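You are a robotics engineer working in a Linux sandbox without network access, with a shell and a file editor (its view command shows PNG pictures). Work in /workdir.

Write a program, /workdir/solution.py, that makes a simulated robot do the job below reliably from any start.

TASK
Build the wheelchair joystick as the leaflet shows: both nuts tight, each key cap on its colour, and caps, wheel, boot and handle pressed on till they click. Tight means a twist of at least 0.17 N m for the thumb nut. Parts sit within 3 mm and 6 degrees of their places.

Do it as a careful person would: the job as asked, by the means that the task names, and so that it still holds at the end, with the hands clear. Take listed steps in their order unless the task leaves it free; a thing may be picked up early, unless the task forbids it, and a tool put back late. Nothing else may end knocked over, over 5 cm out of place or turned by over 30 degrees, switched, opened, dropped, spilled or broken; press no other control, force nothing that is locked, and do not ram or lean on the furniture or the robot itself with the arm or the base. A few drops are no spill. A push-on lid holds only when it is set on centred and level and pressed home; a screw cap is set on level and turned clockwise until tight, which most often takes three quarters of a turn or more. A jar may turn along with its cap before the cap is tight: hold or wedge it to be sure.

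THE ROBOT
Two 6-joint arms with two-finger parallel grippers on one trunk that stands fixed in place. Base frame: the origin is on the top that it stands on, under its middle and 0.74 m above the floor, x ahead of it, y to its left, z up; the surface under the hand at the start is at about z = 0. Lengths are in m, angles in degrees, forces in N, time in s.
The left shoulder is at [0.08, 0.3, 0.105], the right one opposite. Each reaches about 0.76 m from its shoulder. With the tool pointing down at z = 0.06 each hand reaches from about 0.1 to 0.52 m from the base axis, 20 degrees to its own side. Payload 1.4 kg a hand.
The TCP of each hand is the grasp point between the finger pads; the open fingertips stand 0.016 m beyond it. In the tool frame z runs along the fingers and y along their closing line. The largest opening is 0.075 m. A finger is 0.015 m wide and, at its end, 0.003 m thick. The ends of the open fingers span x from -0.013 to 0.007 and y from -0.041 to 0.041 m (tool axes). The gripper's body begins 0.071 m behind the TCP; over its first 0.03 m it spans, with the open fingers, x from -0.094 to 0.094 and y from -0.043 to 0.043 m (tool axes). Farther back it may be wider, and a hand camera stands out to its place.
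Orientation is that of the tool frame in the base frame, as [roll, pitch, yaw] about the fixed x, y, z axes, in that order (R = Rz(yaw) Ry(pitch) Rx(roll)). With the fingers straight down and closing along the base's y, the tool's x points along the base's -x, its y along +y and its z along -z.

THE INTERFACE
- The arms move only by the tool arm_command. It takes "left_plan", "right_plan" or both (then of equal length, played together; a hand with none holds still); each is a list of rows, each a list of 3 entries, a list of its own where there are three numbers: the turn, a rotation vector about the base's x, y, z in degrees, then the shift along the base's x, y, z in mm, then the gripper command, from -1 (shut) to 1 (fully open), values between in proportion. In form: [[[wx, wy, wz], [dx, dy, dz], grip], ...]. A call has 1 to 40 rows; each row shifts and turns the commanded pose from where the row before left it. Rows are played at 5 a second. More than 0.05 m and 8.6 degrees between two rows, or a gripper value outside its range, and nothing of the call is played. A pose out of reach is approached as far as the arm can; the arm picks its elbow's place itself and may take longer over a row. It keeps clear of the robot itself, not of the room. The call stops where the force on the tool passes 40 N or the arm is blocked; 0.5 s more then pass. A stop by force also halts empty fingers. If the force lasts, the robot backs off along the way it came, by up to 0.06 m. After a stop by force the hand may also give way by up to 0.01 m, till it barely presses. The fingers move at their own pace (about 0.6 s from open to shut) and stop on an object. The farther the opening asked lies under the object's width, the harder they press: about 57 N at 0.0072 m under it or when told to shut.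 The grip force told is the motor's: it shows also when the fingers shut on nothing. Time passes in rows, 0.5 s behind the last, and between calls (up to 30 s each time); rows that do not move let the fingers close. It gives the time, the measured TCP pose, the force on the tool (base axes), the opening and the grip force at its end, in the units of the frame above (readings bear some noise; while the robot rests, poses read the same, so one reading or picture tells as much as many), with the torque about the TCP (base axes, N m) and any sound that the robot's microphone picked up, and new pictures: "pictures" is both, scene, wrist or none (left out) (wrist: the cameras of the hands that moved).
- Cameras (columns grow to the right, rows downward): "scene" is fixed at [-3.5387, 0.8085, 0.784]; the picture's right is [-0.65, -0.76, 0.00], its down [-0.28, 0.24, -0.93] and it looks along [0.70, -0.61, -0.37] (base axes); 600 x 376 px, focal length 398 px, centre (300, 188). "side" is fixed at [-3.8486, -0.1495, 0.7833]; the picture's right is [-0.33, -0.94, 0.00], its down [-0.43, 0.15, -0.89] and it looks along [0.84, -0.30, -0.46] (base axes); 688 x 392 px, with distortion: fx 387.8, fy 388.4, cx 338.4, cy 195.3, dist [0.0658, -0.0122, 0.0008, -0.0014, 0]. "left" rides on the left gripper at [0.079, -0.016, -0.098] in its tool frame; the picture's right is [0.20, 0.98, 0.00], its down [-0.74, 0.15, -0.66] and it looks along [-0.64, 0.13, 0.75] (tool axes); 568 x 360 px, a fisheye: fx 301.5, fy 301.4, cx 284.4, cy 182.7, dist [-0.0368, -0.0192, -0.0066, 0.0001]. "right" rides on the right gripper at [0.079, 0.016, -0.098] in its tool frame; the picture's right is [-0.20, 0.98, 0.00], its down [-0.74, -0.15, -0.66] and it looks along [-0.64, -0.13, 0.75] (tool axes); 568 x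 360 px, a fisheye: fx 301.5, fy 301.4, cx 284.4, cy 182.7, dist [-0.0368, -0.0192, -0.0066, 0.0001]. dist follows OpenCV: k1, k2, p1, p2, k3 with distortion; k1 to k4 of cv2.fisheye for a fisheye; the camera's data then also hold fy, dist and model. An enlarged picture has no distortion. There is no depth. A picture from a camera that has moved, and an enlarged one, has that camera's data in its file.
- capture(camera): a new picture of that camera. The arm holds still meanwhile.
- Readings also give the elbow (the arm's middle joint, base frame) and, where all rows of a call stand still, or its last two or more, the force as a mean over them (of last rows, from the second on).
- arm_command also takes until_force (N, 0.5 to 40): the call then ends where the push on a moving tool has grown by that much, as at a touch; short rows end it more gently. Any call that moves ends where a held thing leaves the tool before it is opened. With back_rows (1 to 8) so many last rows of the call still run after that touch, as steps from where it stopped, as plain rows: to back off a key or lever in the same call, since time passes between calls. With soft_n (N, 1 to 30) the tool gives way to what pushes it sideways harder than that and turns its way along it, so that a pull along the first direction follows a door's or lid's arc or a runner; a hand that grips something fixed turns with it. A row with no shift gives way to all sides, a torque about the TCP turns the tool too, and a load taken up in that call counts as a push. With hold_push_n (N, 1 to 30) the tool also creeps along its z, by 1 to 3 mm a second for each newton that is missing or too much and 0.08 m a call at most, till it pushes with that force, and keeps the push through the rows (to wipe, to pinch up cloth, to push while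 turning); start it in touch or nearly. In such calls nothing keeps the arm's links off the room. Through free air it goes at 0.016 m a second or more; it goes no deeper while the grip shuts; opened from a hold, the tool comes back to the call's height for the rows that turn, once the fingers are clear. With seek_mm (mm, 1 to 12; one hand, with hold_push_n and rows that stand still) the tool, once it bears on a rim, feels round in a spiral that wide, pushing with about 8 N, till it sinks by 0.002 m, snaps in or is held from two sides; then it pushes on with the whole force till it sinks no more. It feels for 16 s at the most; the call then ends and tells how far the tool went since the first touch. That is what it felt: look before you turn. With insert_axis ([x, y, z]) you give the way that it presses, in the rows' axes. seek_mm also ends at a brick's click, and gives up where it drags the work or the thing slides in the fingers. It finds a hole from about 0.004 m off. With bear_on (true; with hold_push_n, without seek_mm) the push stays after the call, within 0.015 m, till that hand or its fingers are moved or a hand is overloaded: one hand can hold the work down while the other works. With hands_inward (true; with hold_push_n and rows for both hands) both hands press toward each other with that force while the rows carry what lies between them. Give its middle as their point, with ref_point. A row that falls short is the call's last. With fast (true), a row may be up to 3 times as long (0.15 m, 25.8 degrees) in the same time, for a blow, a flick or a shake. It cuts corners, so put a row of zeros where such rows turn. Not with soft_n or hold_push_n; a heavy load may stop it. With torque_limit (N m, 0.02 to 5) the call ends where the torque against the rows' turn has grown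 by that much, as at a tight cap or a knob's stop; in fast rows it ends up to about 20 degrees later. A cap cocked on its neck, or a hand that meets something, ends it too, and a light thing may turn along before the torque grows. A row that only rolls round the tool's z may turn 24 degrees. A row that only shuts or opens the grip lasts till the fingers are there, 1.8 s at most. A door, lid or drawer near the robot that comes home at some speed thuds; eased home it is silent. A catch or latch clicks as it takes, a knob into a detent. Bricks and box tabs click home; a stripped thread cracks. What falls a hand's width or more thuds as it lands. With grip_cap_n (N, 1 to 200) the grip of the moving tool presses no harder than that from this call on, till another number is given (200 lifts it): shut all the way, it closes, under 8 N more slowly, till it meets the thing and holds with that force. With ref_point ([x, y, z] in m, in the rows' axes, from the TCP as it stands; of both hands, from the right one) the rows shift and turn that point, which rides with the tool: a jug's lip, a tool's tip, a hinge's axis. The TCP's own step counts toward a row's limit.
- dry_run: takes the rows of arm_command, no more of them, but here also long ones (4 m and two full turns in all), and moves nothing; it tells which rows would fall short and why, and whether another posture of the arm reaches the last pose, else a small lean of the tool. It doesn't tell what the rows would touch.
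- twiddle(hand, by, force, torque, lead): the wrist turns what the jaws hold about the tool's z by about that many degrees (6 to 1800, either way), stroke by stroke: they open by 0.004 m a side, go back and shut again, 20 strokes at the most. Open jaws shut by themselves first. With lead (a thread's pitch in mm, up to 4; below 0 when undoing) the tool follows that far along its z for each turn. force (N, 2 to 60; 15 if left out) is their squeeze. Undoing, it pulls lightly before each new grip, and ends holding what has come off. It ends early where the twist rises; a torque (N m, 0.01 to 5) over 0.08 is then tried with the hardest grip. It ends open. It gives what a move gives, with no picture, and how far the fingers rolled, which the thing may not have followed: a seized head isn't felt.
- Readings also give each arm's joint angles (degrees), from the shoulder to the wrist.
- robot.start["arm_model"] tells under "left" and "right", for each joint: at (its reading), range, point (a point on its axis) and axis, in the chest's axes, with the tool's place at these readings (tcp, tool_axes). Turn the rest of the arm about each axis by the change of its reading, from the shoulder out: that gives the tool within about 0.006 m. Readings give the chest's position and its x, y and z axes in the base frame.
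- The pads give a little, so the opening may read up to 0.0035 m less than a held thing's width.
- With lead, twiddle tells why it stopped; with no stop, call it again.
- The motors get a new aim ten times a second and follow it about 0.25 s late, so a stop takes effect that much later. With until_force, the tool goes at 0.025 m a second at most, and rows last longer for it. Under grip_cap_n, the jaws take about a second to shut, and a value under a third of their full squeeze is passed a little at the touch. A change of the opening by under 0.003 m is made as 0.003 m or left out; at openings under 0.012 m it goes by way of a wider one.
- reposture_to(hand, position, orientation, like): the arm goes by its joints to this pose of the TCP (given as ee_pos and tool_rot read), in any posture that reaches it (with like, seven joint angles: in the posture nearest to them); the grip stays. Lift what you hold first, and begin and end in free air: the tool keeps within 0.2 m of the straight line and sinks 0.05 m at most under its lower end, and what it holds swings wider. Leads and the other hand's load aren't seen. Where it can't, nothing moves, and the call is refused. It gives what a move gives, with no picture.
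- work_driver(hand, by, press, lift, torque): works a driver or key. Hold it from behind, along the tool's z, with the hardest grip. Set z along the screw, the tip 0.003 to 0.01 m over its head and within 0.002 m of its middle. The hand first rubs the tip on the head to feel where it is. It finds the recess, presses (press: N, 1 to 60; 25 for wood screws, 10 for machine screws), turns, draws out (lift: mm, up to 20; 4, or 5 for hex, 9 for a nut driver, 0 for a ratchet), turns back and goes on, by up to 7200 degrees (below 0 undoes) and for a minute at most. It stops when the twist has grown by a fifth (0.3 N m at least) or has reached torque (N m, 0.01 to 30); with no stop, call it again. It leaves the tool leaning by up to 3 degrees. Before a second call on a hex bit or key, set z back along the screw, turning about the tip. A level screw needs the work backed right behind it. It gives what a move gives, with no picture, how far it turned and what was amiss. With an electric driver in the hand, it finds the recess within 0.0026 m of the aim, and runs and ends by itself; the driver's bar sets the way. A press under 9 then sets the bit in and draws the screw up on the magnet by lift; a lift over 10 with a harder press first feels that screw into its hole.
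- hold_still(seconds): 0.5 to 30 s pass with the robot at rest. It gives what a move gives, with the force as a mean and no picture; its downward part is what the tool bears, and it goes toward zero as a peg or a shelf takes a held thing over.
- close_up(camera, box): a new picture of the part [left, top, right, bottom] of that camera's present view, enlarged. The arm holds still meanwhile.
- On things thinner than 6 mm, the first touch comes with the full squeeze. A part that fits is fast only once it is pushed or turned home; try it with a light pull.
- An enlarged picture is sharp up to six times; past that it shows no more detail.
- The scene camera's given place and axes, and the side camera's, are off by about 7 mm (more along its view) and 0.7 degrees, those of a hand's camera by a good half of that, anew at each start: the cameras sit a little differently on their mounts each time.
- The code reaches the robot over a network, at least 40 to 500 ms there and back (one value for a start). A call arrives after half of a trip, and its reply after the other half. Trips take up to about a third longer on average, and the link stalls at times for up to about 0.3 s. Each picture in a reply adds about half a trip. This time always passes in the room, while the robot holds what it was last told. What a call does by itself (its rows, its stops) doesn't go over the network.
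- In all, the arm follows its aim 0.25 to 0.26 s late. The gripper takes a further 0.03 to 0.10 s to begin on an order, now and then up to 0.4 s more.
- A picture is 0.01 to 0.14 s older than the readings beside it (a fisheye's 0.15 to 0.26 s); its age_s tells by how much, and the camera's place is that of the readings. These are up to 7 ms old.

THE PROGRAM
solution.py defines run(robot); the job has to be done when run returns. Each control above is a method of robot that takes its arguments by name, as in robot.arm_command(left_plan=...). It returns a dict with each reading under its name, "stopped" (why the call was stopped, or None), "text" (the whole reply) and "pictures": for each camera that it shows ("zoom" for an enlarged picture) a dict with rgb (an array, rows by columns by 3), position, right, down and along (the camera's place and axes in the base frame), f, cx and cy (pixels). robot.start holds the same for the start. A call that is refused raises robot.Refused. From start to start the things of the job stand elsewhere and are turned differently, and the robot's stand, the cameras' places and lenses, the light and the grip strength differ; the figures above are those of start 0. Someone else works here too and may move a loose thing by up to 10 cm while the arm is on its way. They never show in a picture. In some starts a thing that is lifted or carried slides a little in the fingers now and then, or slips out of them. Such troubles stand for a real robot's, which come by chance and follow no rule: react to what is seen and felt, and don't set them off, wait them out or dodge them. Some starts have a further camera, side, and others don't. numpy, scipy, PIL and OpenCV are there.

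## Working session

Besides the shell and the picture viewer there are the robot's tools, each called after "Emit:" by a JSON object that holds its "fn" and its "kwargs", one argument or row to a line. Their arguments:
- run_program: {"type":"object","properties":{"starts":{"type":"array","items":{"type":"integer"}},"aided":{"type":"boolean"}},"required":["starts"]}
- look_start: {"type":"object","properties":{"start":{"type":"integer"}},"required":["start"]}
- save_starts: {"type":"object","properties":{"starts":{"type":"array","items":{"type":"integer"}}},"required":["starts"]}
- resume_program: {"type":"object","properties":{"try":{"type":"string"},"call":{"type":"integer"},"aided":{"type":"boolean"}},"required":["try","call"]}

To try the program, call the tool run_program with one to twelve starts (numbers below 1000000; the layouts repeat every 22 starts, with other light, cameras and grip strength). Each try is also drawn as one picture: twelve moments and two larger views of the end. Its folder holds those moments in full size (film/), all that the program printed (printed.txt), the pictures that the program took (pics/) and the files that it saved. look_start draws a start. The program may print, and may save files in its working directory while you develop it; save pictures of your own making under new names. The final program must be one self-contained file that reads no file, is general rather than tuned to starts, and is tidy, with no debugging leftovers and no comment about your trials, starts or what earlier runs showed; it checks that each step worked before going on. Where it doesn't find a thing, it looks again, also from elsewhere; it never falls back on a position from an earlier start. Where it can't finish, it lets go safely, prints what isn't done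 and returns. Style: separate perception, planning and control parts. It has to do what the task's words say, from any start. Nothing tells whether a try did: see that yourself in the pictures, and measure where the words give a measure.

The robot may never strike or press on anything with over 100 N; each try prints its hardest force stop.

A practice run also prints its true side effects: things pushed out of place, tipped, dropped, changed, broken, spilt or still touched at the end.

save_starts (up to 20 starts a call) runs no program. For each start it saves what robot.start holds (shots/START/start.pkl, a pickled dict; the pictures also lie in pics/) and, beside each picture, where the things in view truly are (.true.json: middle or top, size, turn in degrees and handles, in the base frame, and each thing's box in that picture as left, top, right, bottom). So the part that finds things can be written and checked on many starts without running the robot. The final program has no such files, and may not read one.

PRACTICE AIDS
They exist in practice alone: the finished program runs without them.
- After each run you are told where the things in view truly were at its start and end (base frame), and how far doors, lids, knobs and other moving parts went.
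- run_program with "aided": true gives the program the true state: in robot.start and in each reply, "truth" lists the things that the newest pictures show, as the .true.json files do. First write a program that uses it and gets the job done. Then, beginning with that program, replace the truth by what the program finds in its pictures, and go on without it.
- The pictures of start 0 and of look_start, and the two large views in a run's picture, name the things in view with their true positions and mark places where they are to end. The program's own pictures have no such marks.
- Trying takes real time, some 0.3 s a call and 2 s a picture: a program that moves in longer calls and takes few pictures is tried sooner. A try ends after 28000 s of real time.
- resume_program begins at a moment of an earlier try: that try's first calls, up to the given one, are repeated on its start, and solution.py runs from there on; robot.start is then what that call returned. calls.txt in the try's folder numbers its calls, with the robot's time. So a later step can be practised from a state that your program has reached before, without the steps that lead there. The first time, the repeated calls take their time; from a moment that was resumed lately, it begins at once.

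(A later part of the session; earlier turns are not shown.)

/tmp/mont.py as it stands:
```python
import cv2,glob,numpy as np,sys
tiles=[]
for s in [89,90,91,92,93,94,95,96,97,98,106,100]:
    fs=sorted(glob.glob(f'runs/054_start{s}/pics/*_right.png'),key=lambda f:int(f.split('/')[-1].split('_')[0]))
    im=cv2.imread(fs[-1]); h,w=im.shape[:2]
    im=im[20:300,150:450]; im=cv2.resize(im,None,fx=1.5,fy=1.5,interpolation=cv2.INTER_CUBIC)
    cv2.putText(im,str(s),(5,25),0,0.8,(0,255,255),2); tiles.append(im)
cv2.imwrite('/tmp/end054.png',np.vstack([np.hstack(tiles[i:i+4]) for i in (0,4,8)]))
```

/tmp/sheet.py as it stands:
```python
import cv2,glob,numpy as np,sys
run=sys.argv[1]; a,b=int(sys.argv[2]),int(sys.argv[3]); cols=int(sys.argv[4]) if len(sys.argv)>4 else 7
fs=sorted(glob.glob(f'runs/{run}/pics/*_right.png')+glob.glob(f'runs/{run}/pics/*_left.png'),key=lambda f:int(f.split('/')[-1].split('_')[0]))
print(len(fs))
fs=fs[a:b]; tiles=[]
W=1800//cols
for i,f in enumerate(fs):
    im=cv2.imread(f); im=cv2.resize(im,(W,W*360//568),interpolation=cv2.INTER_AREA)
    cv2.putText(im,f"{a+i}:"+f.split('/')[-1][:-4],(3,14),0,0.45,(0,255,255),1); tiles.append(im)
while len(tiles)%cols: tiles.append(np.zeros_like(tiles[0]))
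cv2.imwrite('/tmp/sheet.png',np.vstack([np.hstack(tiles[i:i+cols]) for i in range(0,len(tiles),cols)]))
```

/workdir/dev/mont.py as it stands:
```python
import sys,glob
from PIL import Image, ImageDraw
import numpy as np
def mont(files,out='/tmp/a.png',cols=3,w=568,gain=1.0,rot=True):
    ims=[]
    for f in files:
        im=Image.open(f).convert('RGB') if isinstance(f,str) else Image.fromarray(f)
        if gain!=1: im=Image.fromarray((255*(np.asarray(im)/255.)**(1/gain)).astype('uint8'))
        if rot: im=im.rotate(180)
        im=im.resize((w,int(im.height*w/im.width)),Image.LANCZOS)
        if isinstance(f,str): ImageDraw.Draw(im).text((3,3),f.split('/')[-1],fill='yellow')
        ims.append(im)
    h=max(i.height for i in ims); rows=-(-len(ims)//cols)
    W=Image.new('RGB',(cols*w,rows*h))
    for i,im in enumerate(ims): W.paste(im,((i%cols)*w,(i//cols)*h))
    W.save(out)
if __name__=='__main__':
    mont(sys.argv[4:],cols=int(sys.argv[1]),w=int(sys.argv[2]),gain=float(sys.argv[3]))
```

View /tmp/s89.png

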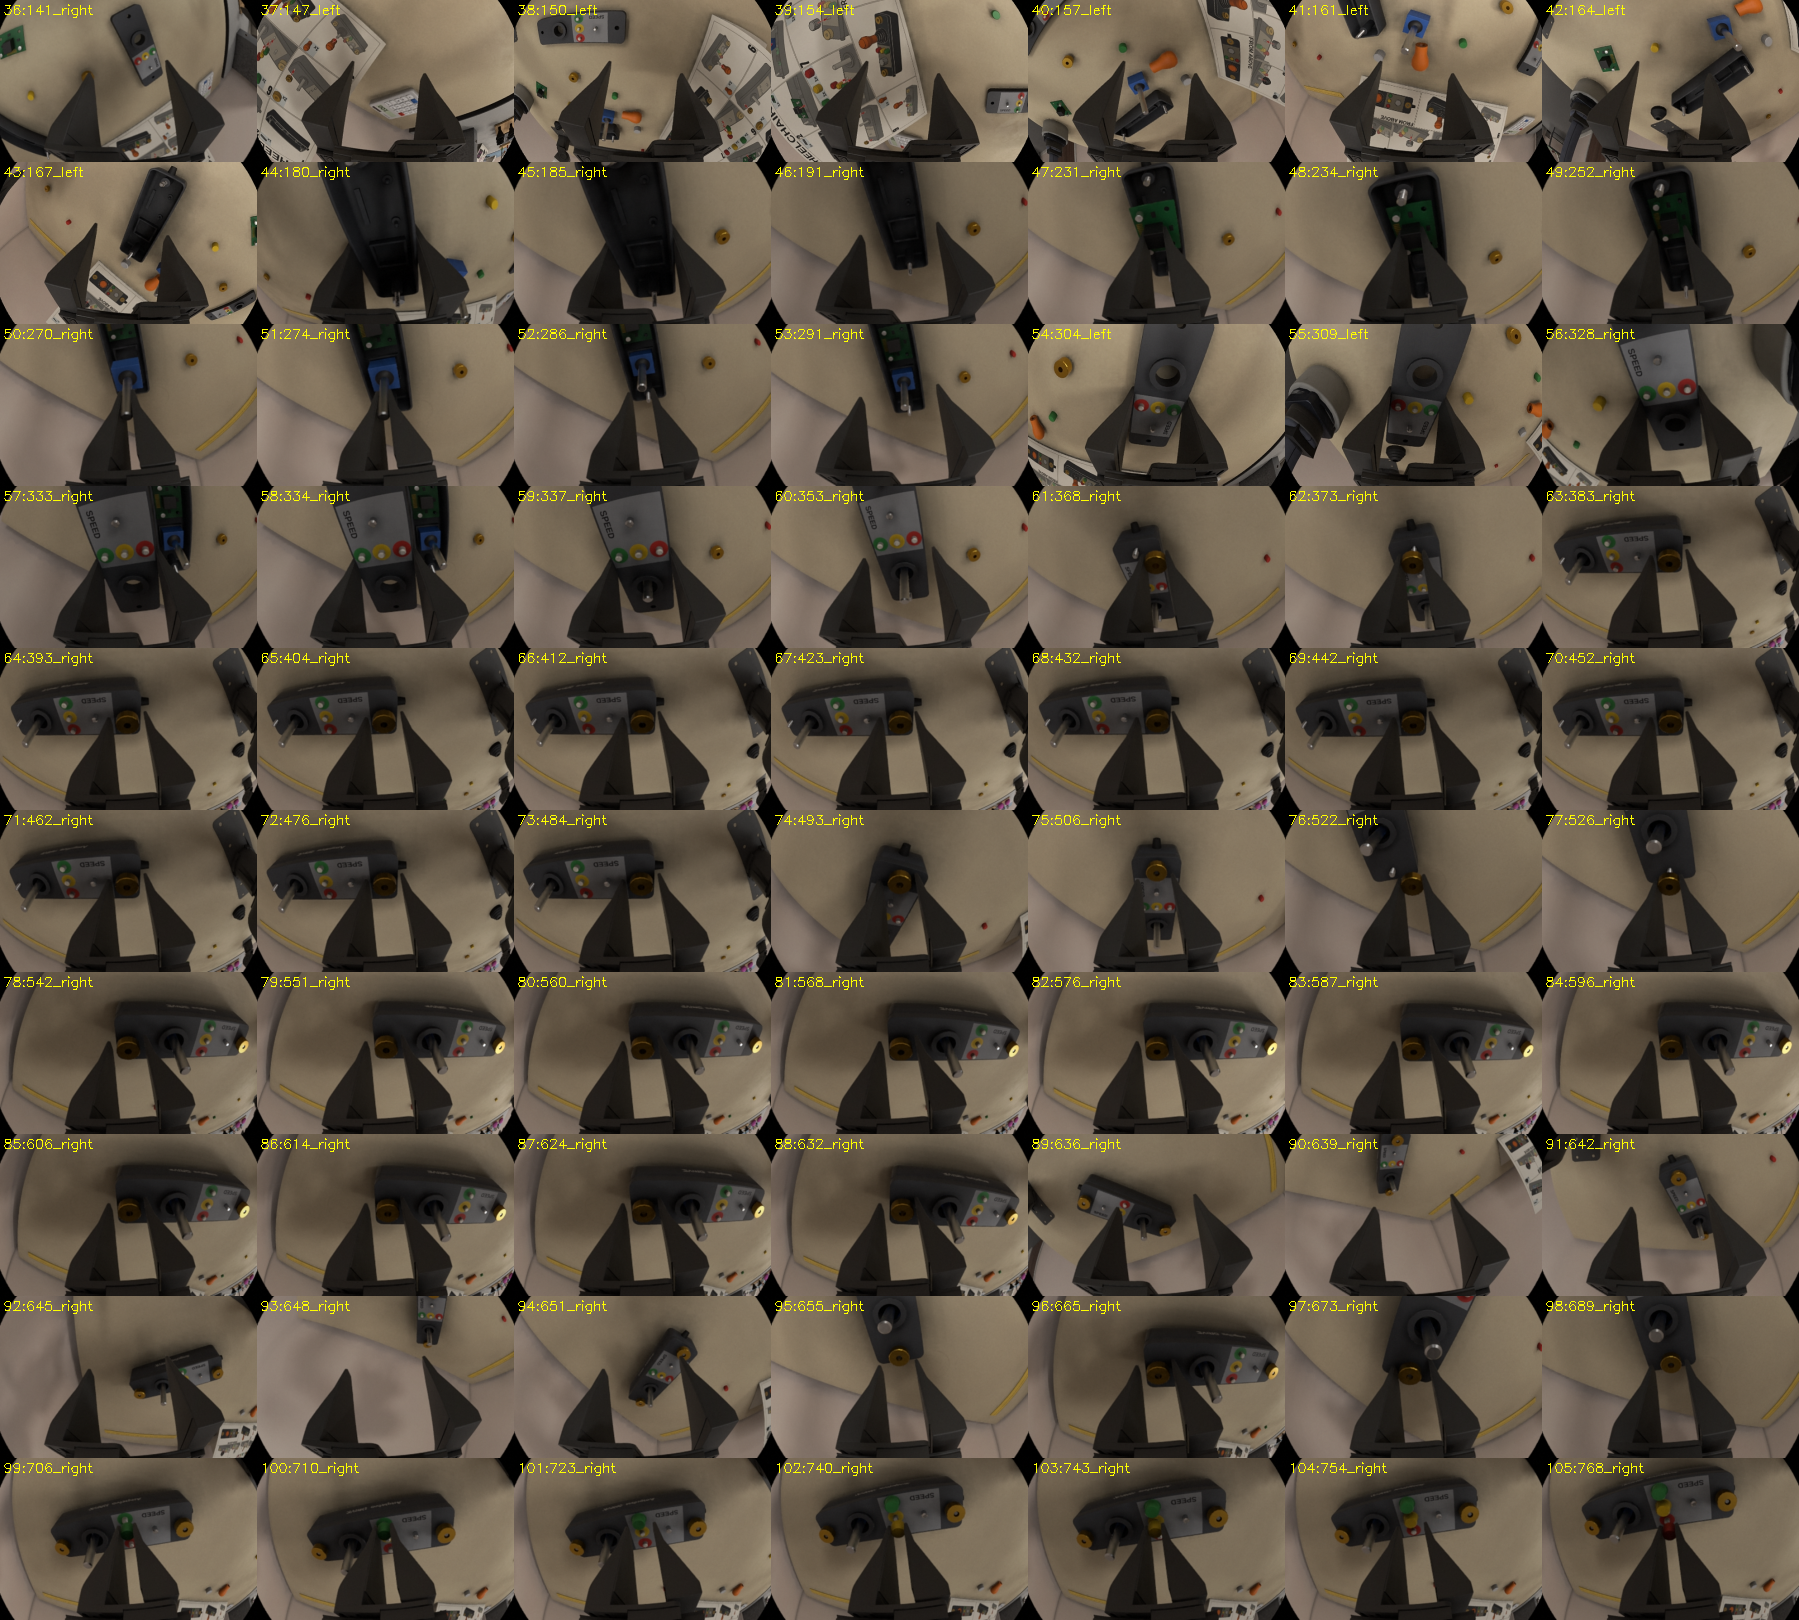

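```bash
cd /workdir && md5sum solution.py && python3 /tmp/sheet.py 054_start96 42 63 && cp /tmp/sheet.png /tmp/s96.png
```

```text
2282c67599760e345632be513865ac7b  solution.py
103
```

View /tmp/s96.png

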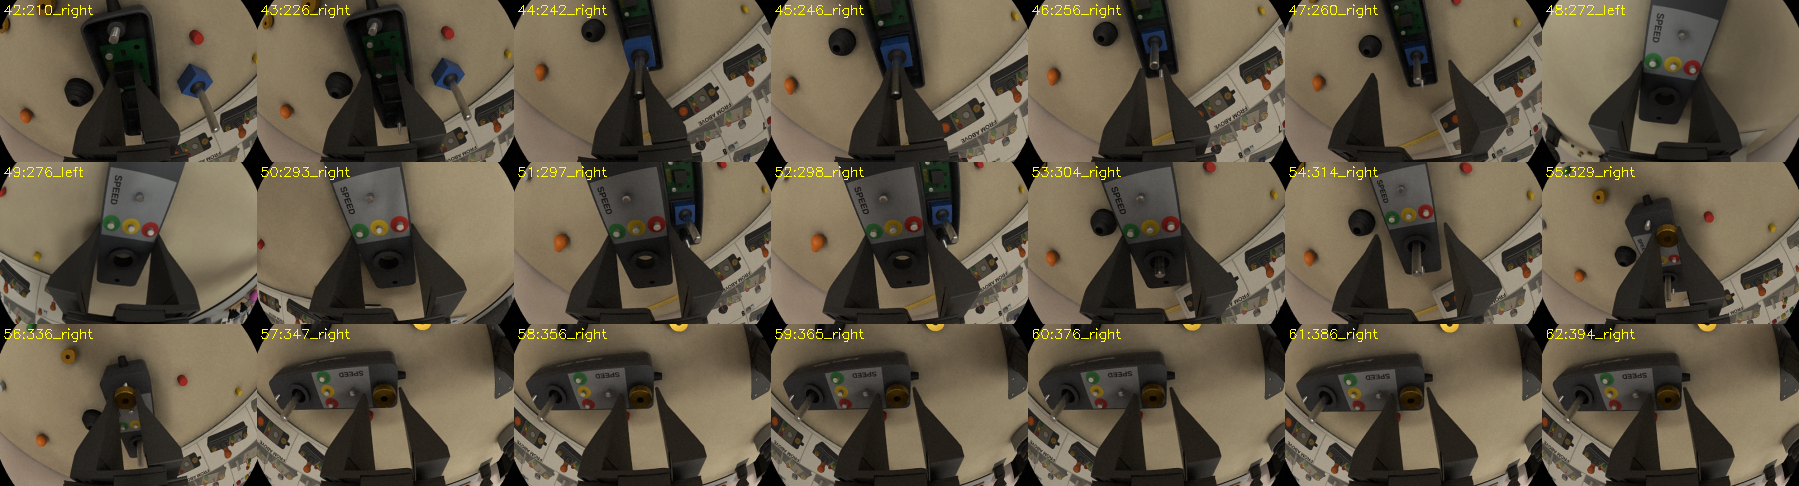

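Emit:
{"fn": "run_program", "kwargs": {
  "starts": [99,101,102,103,104,105,107,108,109,110,42,43],
  "aided": false
}}

```text
start 99: the program ran to its end; ended at 1714 s after 835 calls; force stops 0; side effects: none; picture: runs/055_start99/film.png
truly, at the start (base frame, m): joystick case middle [0.261, -0.168, 0.028], turned -85.0 degrees; joystick cover middle [0.35, 0.004, 0.01], turned -2.0 degrees; thumb nut middle [0.275, -0.363, 0.007], turned 144.0 degrees; key cap middle [0.33, -0.21, 0.006], turned 36.0 degrees; key cap middle [0.323, -0.096, 0.006], turned -124.0 degrees; key cap middle [0.466, -0.489, 0.006], turned 84.0 degrees; speed wheel middle [0.349, -0.165, 0.008], turned 123.0 degrees; rubber boot middle [0.34, -0.264, 0.013], turned 166.0 degrees; stick handle middle [0.414, -0.198, 0.014], turned 143.0 degrees; joystick leaflet middle [0.599, -0.137, 0.133], turned -91.0 degrees; calculator middle [0.64, 0.3, 0.01], turned -98.0 degrees; ruler middle [0.66, -0.57, 0.002], turned -82.0 degrees; target ball middle [0.233, 0.692, 0.035], turned -90.0 degrees
truly, at the end (base frame, m): joystick case middle [0.248, -0.528, 0.028], turned -52.0 degrees; stick unit middle [0.267, -0.551, 0.047], turned 128.0 degrees; circuit board middle [0.229, -0.503, 0.018], turned -53.0 degrees; joystick cover middle [0.248, -0.528, 0.043], turned -52.0 degrees; thumb nut middle [0.2, -0.467, 0.05], turned 81.0 degrees; thumb nut middle [0.296, -0.588, 0.05], turned -116.0 degrees; key cap middle [0.255, -0.508, 0.05], turned 28.0 degrees; key cap middle [0.241, -0.519, 0.05], turned -129.0 degrees; key cap middle [0.226, -0.53, 0.05], turned 175.0 degrees; speed wheel middle [0.221, -0.495, 0.053], turned 80.0 degrees; rubber boot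 middle [0.267, -0.552, 0.057], turned 102.0 degrees; stick handle middle [0.267, -0.551, 0.099], turned 139.0 degrees; target ball middle [0.233, 0.692, 0.035], turned -90.0 degrees; target ball middle [0.157, 0.736, 0.035], turned -90.0 degrees; target ball middle [0.233, 0.78, 0.035], turned -90.0 degrees; ball holder middle [0.195, 0.78, 0.006], turned -90.0 degrees
The joystick is built.

start 101: the program ran to its end; ended at 1820 s after 776 calls; force stops 0; side effects: none; picture: runs/055_start101/film.png
truly, at the start (base frame, m): joystick case middle [0.184, 0.01, 0.028], turned 1.0 degrees; stick unit middle [0.281, -0.1, 0.043], turned -95.0 degrees; circuit board middle [0.377, -0.008, 0.01], turned 17.0 degrees; joystick cover middle [0.262, 0.163, 0.01], turned 49.0 degrees; thumb nut middle [0.322, -0.237, 0.007], turned -3.0 degrees; thumb nut middle [0.436, -0.314, 0.007], turned -4.0 degrees; key cap middle [0.239, -0.285, 0.006], turned 163.0 degrees; speed wheel middle [0.389, -0.099, 0.008], turned 124.0 degrees; rubber boot middle [0.363, -0.163, 0.013], turned 15.0 degrees; stick handle middle [0.256, -0.198, 0.014], turned 80.0 degrees; calculator middle [0.64, 0.4, 0.01], turned -98.0 degrees; joystick leaflet middle [0.589, -0.028, 0.133], turned -84.0 degrees; ruler middle [0.66, -0.47, 0.002], turned -82.0 degrees
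truly, at the end (base frame, m): joystick case middle [0.332, -0.427, 0.028], turned -32.0 degrees; stick unit middle [0.357, -0.443, 0.047], turned 148.0 degrees; joystick cover middle [0.332, -0.426, 0.043], turned -32.0 degrees; thumb nut middle [0.267, -0.387, 0.05], turned -80.0 degrees; thumb nut middle [0.398, -0.468, 0.05], turned -54.0 degrees; key cap middle [0.332, -0.405, 0.05], turned 150.0 degrees; key cap middle [0.322, -0.42, 0.05], turned 44.0 degrees; key cap middle [0.313, -0.435, 0.05], turned -150.0 degrees; speed wheel middle [0.296, -0.404, 0.053], turned 54.0 degrees; rubber boot middle [0.358, -0.442, 0.057], turned -38.0 degrees; stick handle middle [0.357, -0.443, 0.099], turned 146.0 degrees; target ball middle [0.233, 0.792, 0.035], turned -90.0 degrees
The joystick is built.

start 102: the program ran to its end; ended at 1796 s after 914 calls; force stops 0; side effects: none; picture: runs/055_start102/film.png
truly, at the start (base frame, m): joystick case middle [0.302, -0.042, 0.028], turned 179.0 degrees; stick unit middle [0.26, 0.292, 0.043], turned 178.0 degrees; circuit board middle [0.105, 0.116, 0.01], turned 115.0 degrees; joystick cover middle [0.389, 0.201, 0.01], turned 104.0 degrees; key cap middle [0.216, -0.166, 0.006], turned 150.0 degrees; key cap middle [0.311, 0.037, 0.006], turned -136.0 degrees; key cap middle [0.316, -0.19, 0.006], turned 72.0 degrees; speed wheel middle [0.281, -0.232, 0.008], turned -132.0 degrees; rubber boot middle [0.368, -0.164, 0.013], turned -38.0 degrees; stick handle middle [0.326, -0.325, 0.014], turned 177.0 degrees; joystick leaflet middle [0.591, 0.12, 0.133], turned -93.0 degrees; ruler middle [0.66, -0.37, 0.002], turned -82.0 degrees; calculator middle [0.64, 0.5, 0.01], turned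 -98.0 degrees
truly, at the end (base frame, m): joystick case middle [0.314, -0.423, 0.028], turned -19.0 degrees; stick unit middle [0.341, -0.433, 0.047], turned -19.0 degrees; circuit board middle [0.284, -0.413, 0.018], turned -20.0 degrees; joystick cover middle [0.314, -0.423, 0.043], turned -19.0 degrees; thumb nut middle [0.241, -0.398, 0.05], turned -68.0 degrees; thumb nut middle [0.386, -0.449, 0.05], turned 143.0 degrees; key cap middle [0.308, -0.402, 0.05], turned 171.0 degrees; key cap middle [0.302, -0.419, 0.05], turned -128.0 degrees; key cap middle [0.296, -0.436, 0.05], turned 118.0 degrees; speed wheel middle [0.273, -0.409, 0.053], turned -165.0 degrees; rubber boot middle [0.342, -0.433, 0.057], turned -91.0 degrees; stick handle middle [0.341, -0.433, 0.099], turned 168.0 degrees
Setback with the handle: the lying handle slipped out of the fingers.
The joystick is built.

start 103: the program ran to its end; ended at 1887 s after 873 calls; force stops 0; side effects: none; picture: runs/055_start103/film.png
truly, at the start (base frame, m): joystick case middle [0.233, -0.001, 0.028], turned 160.0 degrees; stick unit middle [0.262, -0.116, 0.043], turned 14.0 degrees; joystick cover middle [0.333, 0.341, 0.01], turned 83.0 degrees; thumb nut middle [0.239, -0.295, 0.007], turned -11.0 degrees; key cap middle [0.393, -0.05, 0.006], turned 144.0 degrees; key cap middle [0.248, 0.16, 0.006], turned 177.0 degrees; rubber boot middle [0.308, 0.14, 0.013], turned -127.0 degrees; stick handle middle [0.399, -0.197, 0.014], turned -167.0 degrees; joystick leaflet middle [0.552, 0.144, 0.133], turned -86.0 degrees; ruler middle [0.66, -0.37, 0.002], turned -82.0 degrees; calculator middle [0.64, 0.5, 0.01], turned -98.0 degrees
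truly, at the end (base frame, m): joystick case middle [0.329, -0.417, 0.028], turned -20.0 degrees; stick unit middle [0.357, -0.428, 0.047], turned -20.0 degrees; joystick cover middle [0.329, -0.418, 0.043], turned -21.0 degrees; thumb nut middle [0.257, -0.391, 0.05], turned -77.0 degrees; thumb nut middle [0.401, -0.444, 0.05], turned -60.0 degrees; key cap middle [0.324, -0.397, 0.05], turned 157.0 degrees; key cap middle [0.318, -0.414, 0.05], turned -114.0 degrees; key cap middle [0.312, -0.43, 0.05], turned -64.0 degrees; speed wheel middle [0.289, -0.403, 0.053], turned 83.0 degrees; rubber boot middle [0.357, -0.428, 0.057], turned 121.0 degrees; stick handle middle [0.357, -0.428, 0.099], turned 175.0 degrees; joystick leaflet middle [0.552, 0.144, 0.133], turned -86.0 degrees
The joystick is built.

start 104: the program ran to its end; ended at 1853 s after 804 calls; force stops 0; side effects: none; picture: runs/055_start104/film.png
truly, at the start (base frame, m): joystick case middle [0.087, -0.136, 0.028], turned 180.0 degrees; stick unit middle [0.377, -0.146, 0.043], turned -164.0 degrees; circuit board middle [0.149, -0.008, 0.01], turned -64.0 degrees; joystick cover middle [0.245, -0.13, 0.01], turned 104.0 degrees; thumb nut middle [0.22, -0.561, 0.007], turned 173.0 degrees; key cap middle [0.28, -0.277, 0.006], turned -26.0 degrees; key cap middle [0.284, -0.46, 0.006], turned -67.0 degrees; key cap middle [0.327, -0.111, 0.006], turned 176.0 degrees; speed wheel middle [0.261, -0.416, 0.008], turned 135.0 degrees; rubber boot middle [0.223, -0.292, 0.013], turned 51.0 degrees; joystick leaflet middle [0.55, -0.214, 0.133], turned -78.0 degrees; calculator middle [0.59, 0.25, 0.01], turned -98.0 degrees; ruler middle [0.61, -0.62, 0.002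], turned -82.0 degrees; target ball middle [0.183, 0.642, 0.035], turned -90.0 degrees
truly, at the end (base frame, m): joystick case middle [0.357, -0.386, 0.028], turned -28.0 degrees; stick unit middle [0.383, -0.4, 0.047], turned 152.0 degrees; circuit board middle [0.33, -0.371, 0.018], turned -27.0 degrees; joystick cover middle [0.357, -0.385, 0.043], turned -28.0 degrees; thumb nut middle [0.289, -0.35, 0.05], turned -179.0 degrees; thumb nut middle [0.425, -0.422, 0.05], turned 96.0 degrees; key cap middle [0.355, -0.364, 0.05], turned 33.0 degrees; key cap middle [0.346, -0.38, 0.05], turned 36.0 degrees; key cap middle [0.338, -0.396, 0.05], turned -152.0 degrees; speed wheel middle [0.319, -0.365, 0.053], turned -149.0 degrees; rubber boot middle [0.383, -0.399, 0.057], turned -26.0 degrees; stick handle middle [0.383, -0.4, 0.099], turned 140.0 degrees; target ball middle [0.183, 0.642, 0.035], turned -90.0 degrees; joystick leaflet middle [0.55, -0.214, 0.133], turned -78.0 degrees; target ball middle [0.107, 0.686, 0.035], turned -90.0 degrees; target ball middle [0.183, 0.73, 0.035], turned -90.0 degrees
The joystick is built.

start 105: the program ran to its end; ended at 1945 s after 861 calls; force stops 0; side effects: none; picture: runs/055_start105/film.png
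truly, at the start (base frame, m): joystick case middle [0.279, -0.299, 0.028], turned -26.0 degrees; stick unit middle [0.415, -0.164, 0.043], turned -68.0 degrees; circuit board middle [0.009, -0.149, 0.01], turned 117.0 degrees; joystick cover middle [0.303, -0.077, 0.01], turned -35.0 degrees; thumb nut middle [0.408, -0.362, 0.007], turned -57.0 degrees; key cap middle [0.519, -0.315, 0.006], turned 50.0 degrees; key cap middle [0.414, -0.238, 0.006], turned -153.0 degrees; speed wheel middle [0.432, -0.273, 0.008], turned 45.0 degrees; rubber boot middle [0.347, -0.646, 0.013], turned 25.0 degrees; stick handle middle [0.218, -0.442, 0.014], turned -44.0 degrees; calculator middle [0.24, 0.311, 0.01], turned -53.0 degrees; joystick leaflet middle [0.534, -0.036, 0.133], turned -54.0 degrees
truly, at the end (base frame, m): joystick case middle [0.32, -0.391, 0.028], turned -45.0 degrees; stick unit middle [0.341, -0.412, 0.047], turned -45.0 degrees; circuit board middle [0.298, -0.37, 0.018], turned -45.0 degrees; joystick cover middle [0.32, -0.391, 0.043], turned -45.0 degrees; thumb nut middle [0.375, -0.446, 0.05], turned 151.0 degrees; thumb nut middle [0.266, -0.337, 0.05], turned -116.0 degrees; key cap middle [0.324, -0.369, 0.05], turned 49.0 degrees; key cap middle [0.311, -0.382, 0.05], turned 22.0 degrees; key cap middle [0.299, -0.395, 0.05], turned -47.0 degrees; speed wheel middle [0.289, -0.36, 0.053], turned 0.0 degrees; rubber boot middle [0.341, -0.412, 0.057], turned 84.0 degrees; stick handle middle [0.341, -0.412, 0.099], turned 144.0 degrees; calculator middle [0.24, 0.311, 0.01], turned -53.0 degrees
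Setback with the yellow cap: something keeps the fingers from the yellow cap.
The joystick is built.

start 107: the program ran to its end; ended at 1658 s after 844 calls; force stops 0; side effects: none; picture: runs/055_start107/film.png
truly, at the start (base frame, m): joystick case middle [0.302, -0.345, 0.028], turned 101.0 degrees; stick unit middle [0.244, -0.019, 0.043], turned -25.0 degrees; circuit board middle [0.29, -0.085, 0.01], turned 94.0 degrees; joystick cover middle [0.129, -0.154, 0.01], turned -32.0 degrees; thumb nut middle [0.631, -0.381, 0.007], turned 15.0 degrees; thumb nut middle [0.383, -0.22, 0.007], turned -83.0 degrees; key cap middle [0.441, -0.307, 0.006], turned 177.0 degrees; key cap middle [0.332, -0.141, 0.006], turned -11.0 degrees; speed wheel middle [0.267, -0.161, 0.008], turned 124.0 degrees; rubber boot middle [0.391, -0.092, 0.013], turned -53.0 degrees; stick handle middle [0.508, -0.451, 0.014], turned 57.0 degrees; calculator middle [0.24, 0.382, 0.01], turned -53.0 degrees; joystick leaflet middle [0.527, 0.027, 0.133], turned -48.0 degrees
truly, at the end (base frame, m): joystick case middle [0.328, -0.401, 0.028], turned -21.0 degrees; stick unit middle [0.356, -0.412, 0.047], turned -111.0 degrees; circuit board middle [0.299, -0.389, 0.018], turned -21.0 degrees; joystick cover middle [0.328, -0.401, 0.043], turned -21.0 degrees; thumb nut middle [0.4, -0.428, 0.05], turned -35.0 degrees; thumb nut middle [0.256, -0.373, 0.05], turned -150.0 degrees; key cap middle [0.323, -0.38, 0.05], turned -58.0 degrees; key cap middle [0.317, -0.397, 0.05], turned -122.0 degrees; key cap middle [0.31, -0.413, 0.05], turned 19.0 degrees; speed wheel middle [0.288, -0.386, 0.053], turned 69.0 degrees; rubber boot middle [0.356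, -0.411, 0.057], turned -106.0 degrees; stick handle middle [0.356, -0.412, 0.099], turned 157.0 degrees; calculator middle [0.24, 0.382, 0.01], turned -53.0 degrees
Setback with the circuit board: the case slipped out of the fingers.
Setback with the thumb nut: the thumb nut is not where it was.
The joystick is built.

start 108: the program ran to its end; ended at 1807 s after 888 calls; force stops 0; side effects: none; picture: runs/055_start108/film.png
truly, at the start (base frame, m): joystick case middle [0.204, 0.132, 0.028], turned -16.0 degrees; stick unit middle [0.225, 0.251, 0.043], turned 134.0 degrees; circuit board middle [0.119, 0.02, 0.01], turned 136.0 degrees; joystick cover middle [0.405, 0.187, 0.01], turned 99.0 degrees; thumb nut middle [0.286, -0.039, 0.007], turned 110.0 degrees; thumb nut middle [0.392, -0.256, 0.007], turned 68.0 degrees; key cap middle [0.331, 0.118, 0.006], turned 12.0 degrees; key cap middle [0.298, 0.054, 0.006], turned -31.0 degrees; speed wheel middle [0.353, -0.019, 0.008], turned 95.0 degrees; rubber boot middle [0.091, -0.089, 0.013], turned -113.0 degrees; stick handle middle [0.383, -0.089, 0.014], turned -127.0 degrees; ruler middle [0.66, -0.37, 0.002], turned -82.0 degrees; joystick leaflet middle [0.596, 0.048, 0.133], turned -98.0 degrees; calculator middle [0.64, 0.5, 0.01], turned -98.0 degrees
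truly, at the end (base frame, m): joystick case middle [0.329, -0.349, 0.028], turned -11.0 degrees; stick unit middle [0.359, -0.355, 0.047], turned -11.0 degrees; joystick cover middle [0.33, -0.349, 0.043], turned -11.0 degrees; thumb nut middle [0.254, -0.335, 0.05], turned 17.0 degrees; thumb nut middle [0.405, -0.364, 0.05], turned 19.0 degrees; key cap middle [0.321, -0.329, 0.05], turned -141.0 degrees; key cap middle [0.318, -0.347, 0.05], turned -9.0 degrees; key cap middle [0.315, -0.365, 0.05], turned -16.0 degrees; speed wheel middle [0.287, -0.341, 0.053], turned 33.0 degrees; rubber boot middle [0.359, -0.355, 0.057], turned -178.0 degrees; stick handle middle [0.359, -0.355, 0.099], turned 80.0 degrees
The joystick is built.

start 109: the program ran to its end; ended at 1676 s after 771 calls; force stops 0; side effects: none; picture: runs/055_start109/film.png
truly, at the start (base frame, m): joystick case middle [0.41, -0.15, 0.028], turned -7.0 degrees; stick unit middle [0.267, -0.33, 0.043], turned 72.0 degrees; circuit board middle [0.244, -0.106, 0.01], turned 15.0 degrees; joystick cover middle [0.16, 0.068, 0.01], turned 106.0 degrees; thumb nut middle [0.532, -0.49, 0.007], turned 72.0 degrees; key cap middle [0.417, -0.32, 0.006], turned 44.0 degrees; key cap middle [0.376, -0.275, 0.006], turned 120.0 degrees; speed wheel middle [0.224, -0.367, 0.008], turned 2.0 degrees; rubber boot middle [0.216, -0.211, 0.013], turned -95.0 degrees; stick handle middle [0.52, -0.349, 0.014], turned -35.0 degrees; calculator middle [0.24, 0.382, 0.01], turned -53.0 degrees; joystick leaflet middle [0.485, 0.081, 0.133], turned -40.0 degrees
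truly, at the end (base frame, m): joystick case middle [0.282, -0.507, 0.028], turned -35.0 degrees; stick unit middle [0.306, -0.524, 0.047], turned 55.0 degrees; circuit board middle [0.256, -0.489, 0.018], turned -36.0 degrees; joystick cover middle [0.282, -0.507, 0.043], turned -35.0 degrees; thumb nut middle [0.219, -0.463, 0.05], turned -76.0 degrees; thumb nut middle [0.345, -0.552, 0.05], turned 23.0 degrees; key cap middle [0.282, -0.485, 0.05], turned 133.0 degrees; key cap middle [0.272, -0.5, 0.05], turned 108.0 degrees; key cap middle [0.262, -0.515, 0.05], turned 178.0 degrees; speed wheel middle [0.247, -0.482, 0.053], turned -16.0 degrees; rubber boot middle [0.306, -0.524, 0.057], turned -166.0 degrees; stick handle middle [0.306, -0.524, 0.099], turned 152.0 degrees; calculator middle [0.24, 0.382, 0.01], turned -53.0 degrees; joystick leaflet middle [0.485, 0.081, 0.133], turned -40.0 degrees
The joystick is built.

start 110: the program ran to its end; ended at 1932 s after 885 calls; force stops 0; side effects: none; picture: runs/055_start110/film.png
truly, at the start (base frame, m): joystick case middle [0.325, -0.176, 0.028], turned -42.0 degrees; stick unit middle [0.326, 0.008, 0.043], turned -148.0 degrees; circuit board middle [0.197, -0.264, 0.01], turned -77.0 degrees; joystick cover middle [0.17, 0.143, 0.01], turned 47.0 degrees; thumb nut middle [0.382, -0.024, 0.007], turned 34.0 degrees; key cap middle [0.542, -0.228, 0.006], turned -103.0 degrees; key cap middle [0.278, -0.427, 0.006], turned 45.0 degrees; key cap middle [0.234, -0.186, 0.006], turned -28.0 degrees; speed wheel middle [0.341, -0.057, 0.008], turned -101.0 degrees; rubber boot middle [0.424, -0.304, 0.013], turned 68.0 degrees; stick handle middle [0.522, -0.163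, 0.014], turned -64.0 degrees; calculator middle [0.24, 0.382, 0.01], turned -53.0 degrees; joystick leaflet middle [0.555, 0.013, 0.133], turned -47.0 degrees
truly, at the end (base frame, m): joystick case middle [0.346, -0.222, 0.028], turned 26.0 degrees; stick unit middle [0.372, -0.208, 0.047], turned 116.0 degrees; circuit board middle [0.318, -0.236, 0.018], turned 26.0 degrees; joystick cover middle [0.346, -0.221, 0.043], turned 26.0 degrees; thumb nut middle [0.415, -0.188, 0.05], turned 82.0 degrees; thumb nut middle [0.277, -0.256, 0.05], turned 65.0 degrees; key cap middle [0.327, -0.21, 0.05], turned 93.0 degrees; key cap middle [0.335, -0.227, 0.05], turned -165.0 degrees; key cap middle [0.343, -0.243, 0.05], turned 58.0 degrees; speed wheel middle [0.307, -0.24, 0.053], turned -119.0 degrees; rubber boot middle [0.373, -0.208, 0.057], turned 93.0 degrees; stick handle middle [0.372, -0.208, 0.099], turned -151.0 degrees; calculator middle [0.24, 0.382, 0.01], turned -53.0 degrees
Setback with the thumb nut: the hand was stopped.
The joystick is built.

start 42: the program ran to its end; ended at 1825 s after 914 calls; force stops 0; side effects: none; picture: runs/055_start42/film.png
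truly, at the start (base frame, m): joystick case middle [0.204, 0.132, 0.028], turned -16.0 degrees; stick unit middle [0.225, 0.251, 0.043], turned 134.0 degrees; circuit board middle [0.119, 0.02, 0.01], turned 136.0 degrees; joystick cover middle [0.405, 0.187, 0.01], turned 99.0 degrees; thumb nut middle [0.286, -0.039, 0.007], turned 110.0 degrees; thumb nut middle [0.392, -0.256, 0.007], turned 68.0 degrees; key cap middle [0.331, 0.118, 0.006], turned 12.0 degrees; key cap middle [0.298, 0.054, 0.006], turned -31.0 degrees; speed wheel middle [0.353, -0.019, 0.008], turned 95.0 degrees; rubber boot middle [0.091, -0.089, 0.013], turned -113.0 degrees; stick handle middle [0.383, -0.089, 0.014], turned -127.0 degrees; ruler middle [0.66, -0.37, 0.002], turned -82.0 degrees; joystick leaflet middle [0.596, 0.048, 0.133], turned -98.0 degrees; calculator middle [0.64, 0.5, 0.01], turned -98.0 degrees
truly, at the end (base frame, m): joystick case middle [0.334, -0.357, 0.028], turned -10.0 degrees; stick unit middle [0.363, -0.362, 0.047], turned -10.0 degrees; joystick cover middle [0.334, -0.357, 0.043], turned -10.0 degrees; thumb nut middle [0.258, -0.343, 0.05], turned 15.0 degrees; thumb nut middle [0.41, -0.37, 0.05], turned 24.0 degrees; key cap middle [0.325, -0.338, 0.05], turned -128.0 degrees; key cap middle [0.322, -0.355, 0.05], turned -8.0 degrees; key cap middle [0.319, -0.373, 0.05], turned -9.0 degrees; speed wheel middle [0.291, -0.35, 0.053], turned 33.0 degrees; rubber boot middle [0.363, -0.363, 0.057], turned -168.0 degrees; stick handle middle [0.363, -0.362, 0.099], turned 77.0 degrees
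Setback with the cover: the cover slipped out of the fingers.
Setback with the cover: the cover slipped out of the fingers.
The joystick is built.

start 43: the program ran to its end; ended at 1903 s after 793 calls; force stops 0; side effects: none; picture: runs/055_start43/film.png
truly, at the start (base frame, m): joystick case middle [0.41, -0.15, 0.028], turned -7.0 degrees; stick unit middle [0.267, -0.33, 0.043], turned 72.0 degrees; circuit board middle [0.244, -0.106, 0.01], turned 15.0 degrees; joystick cover middle [0.16, 0.068, 0.01], turned 106.0 degrees; thumb nut middle [0.532, -0.49, 0.007], turned 72.0 degrees; key cap middle [0.417, -0.32, 0.006], turned 44.0 degrees; key cap middle [0.376, -0.275, 0.006], turned 120.0 degrees; speed wheel middle [0.224, -0.367, 0.008], turned 2.0 degrees; rubber boot middle [0.216, -0.211, 0.013], turned -95.0 degrees; stick handle middle [0.52, -0.349, 0.014], turned -35.0 degrees; calculator middle [0.24, 0.382, 0.01], turned -53.0 degrees; joystick leaflet middle [0.485, 0.081, 0.133], turned -40.0 degrees
truly, at the end (base frame, m): joystick case middle [0.267, -0.503, 0.028], turned -34.0 degrees; stick unit middle [0.291, -0.52, 0.047], turned 56.0 degrees; circuit board middle [0.241, -0.486, 0.018], turned -35.0 degrees; joystick cover middle [0.267, -0.503, 0.043], turned -34.0 degrees; thumb nut middle [0.203, -0.46, 0.05], turned -67.0 degrees; thumb nut middle [0.33, -0.547, 0.05], turned 22.0 degrees; key cap middle [0.267, -0.482, 0.05], turned 136.0 degrees; key cap middle [0.257, -0.497, 0.05], turned 103.0 degrees; key cap middle [0.246, -0.511, 0.05], turned 165.0 degrees; speed wheel middle [0.231, -0.479, 0.053], turned -2.0 degrees; rubber boot middle [0.291, -0.52, 0.057], turned -154.0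 degrees; stick handle middle [0.291, -0.52, 0.099], turned 150.0 degrees; calculator middle [0.24, 0.382, 0.01], turned -53.0 degrees; joystick leaflet middle [0.485, 0.081, 0.133], turned -40.0 degrees
The joystick is built.
```

```bash
cd /workdir && sed -i 's/\[89,90,91,92,93,94,95,96,97,98,106,100\]/[99,101,102,103,104,105,107,108,109,110,42,43]/; s/054/055/g; s/im\[20:300,150:450\]/im[0:240,150:450]/' /tmp/mont.py && python3 /tmp/mont.py && python3 /tmp/sheet.py 055_start105 82 124 && cp /tmp/sheet.png /tmp/s105.png && python3 /tmp/sheet.py 055_start110 50 106 && cp /tmp/sheet.png /tmp/s110.png; grep -n "was stopped\|keeps the fingers" -B14 -A3 solution.py
```

```text
110
113
1823-        lengths = np.maximum(np.linalg.norm(steps[:, 3:], axis=1) / 0.03, np.linalg.norm(steps[:, :3], axis=1) / 0.12)
1824-        marks = np.r_[0, np.cumsum(lengths / pace + 1e-9)]
1825-        ramp = [0.25, 0.5, 0.75] if marks[-1] > 2 else []
1826-        rows = np.r_[ramp, np.ones(int(np.ceil(max(marks[-1] - 2 * sum(ramp), 0)))), ramp[::-1]]
1827-        times = np.cumsum(rows) / rows.sum() * marks[-1]
1828-        aims = [self.linkage.tool(np.array([np.interp(t, marks, column) for column in path.T])) for t in times]
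1829-        return self.play(aims + aims[-1:] * rest)
1830-
1831-    def slide(self, goal, pace=0.35):
1832-        """Moves the tool's aim in a straight line."""
1833-        path = straight(self, self.aimed, goal)
1834-        if path is None:
1835-            raise Setback("a straight move is out of reach")
1836-        if self.follow(path, pace):
1837:            raise Setback("the hand was stopped")
1838-
1839-    def guide(self, goal):
1840-        """Moves the tool by what it lacks to a pose, which makes up for how it trails its aim."""
--
1935-class Hands:
1936-    """Both arms at work on the table."""
1937-
1938-    def __init__(self, robot):
1939-        self.right, self.left = self.arms = Arm(robot, "right"), Arm(robot, "left")
1940-        self.world = World(self.arms)
1941-
1942-    def travel(self, arm, goal, margin=MARGIN):
1943-        path = next(filter(arm.can_follow, itertools.islice(routes(self.world, arm, goal, margin), 12)), None)
1944-        if path is None:
1945-            raise Setback("there is no free way for the hand")
1946-        if arm.follow(path, 0.6 if arm.held else 1.0):
1947-            reached = np.abs(np.array(path) - arm.angles).max(1).argmin()
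1948-            arm.follow(path[reached::-1][:5], 0.5)
1949:            raise Setback("the hand was stopped on its way")
1950-
1951-    def free_stances(self, arm, stances, margin):
1952-        for goal in stances:
--
2107-    @contextlib.contextmanager
2108-    def blaming(self, grasp, place):
2109-        """Counts a setback against a grasp at a place, so that the next try is made another way."""
2110-        try:
2111-            yield
2112-        except Setback:
2113-            self.world.failed_grasps.append((grasp, place @ grasp.tool, BLOCKED))
2114-            raise
2115-
2116-    def close_on(self, thing, grasp):
2117-        """Brings the open fingers, which are close by, round a thing and shuts them."""
2118-        arm = grasp.arm
2119-        with self.blaming(grasp, levelled(thing.pose)):
2120-            if arm.settle(levelled(thing.pose) @ grasp.tool, 1.0 * MM) > 3 * MM:
2121:                raise Setback(f"something keeps the fingers from the {thing.kind.name}")
2122-        height = arm.tool[2, 3]
2123-        arm.shut(grasp.grip.force)
2124-        if not 0.55 * grasp.grip.width < arm.width < grasp.grip.width + 3 * MM:
```

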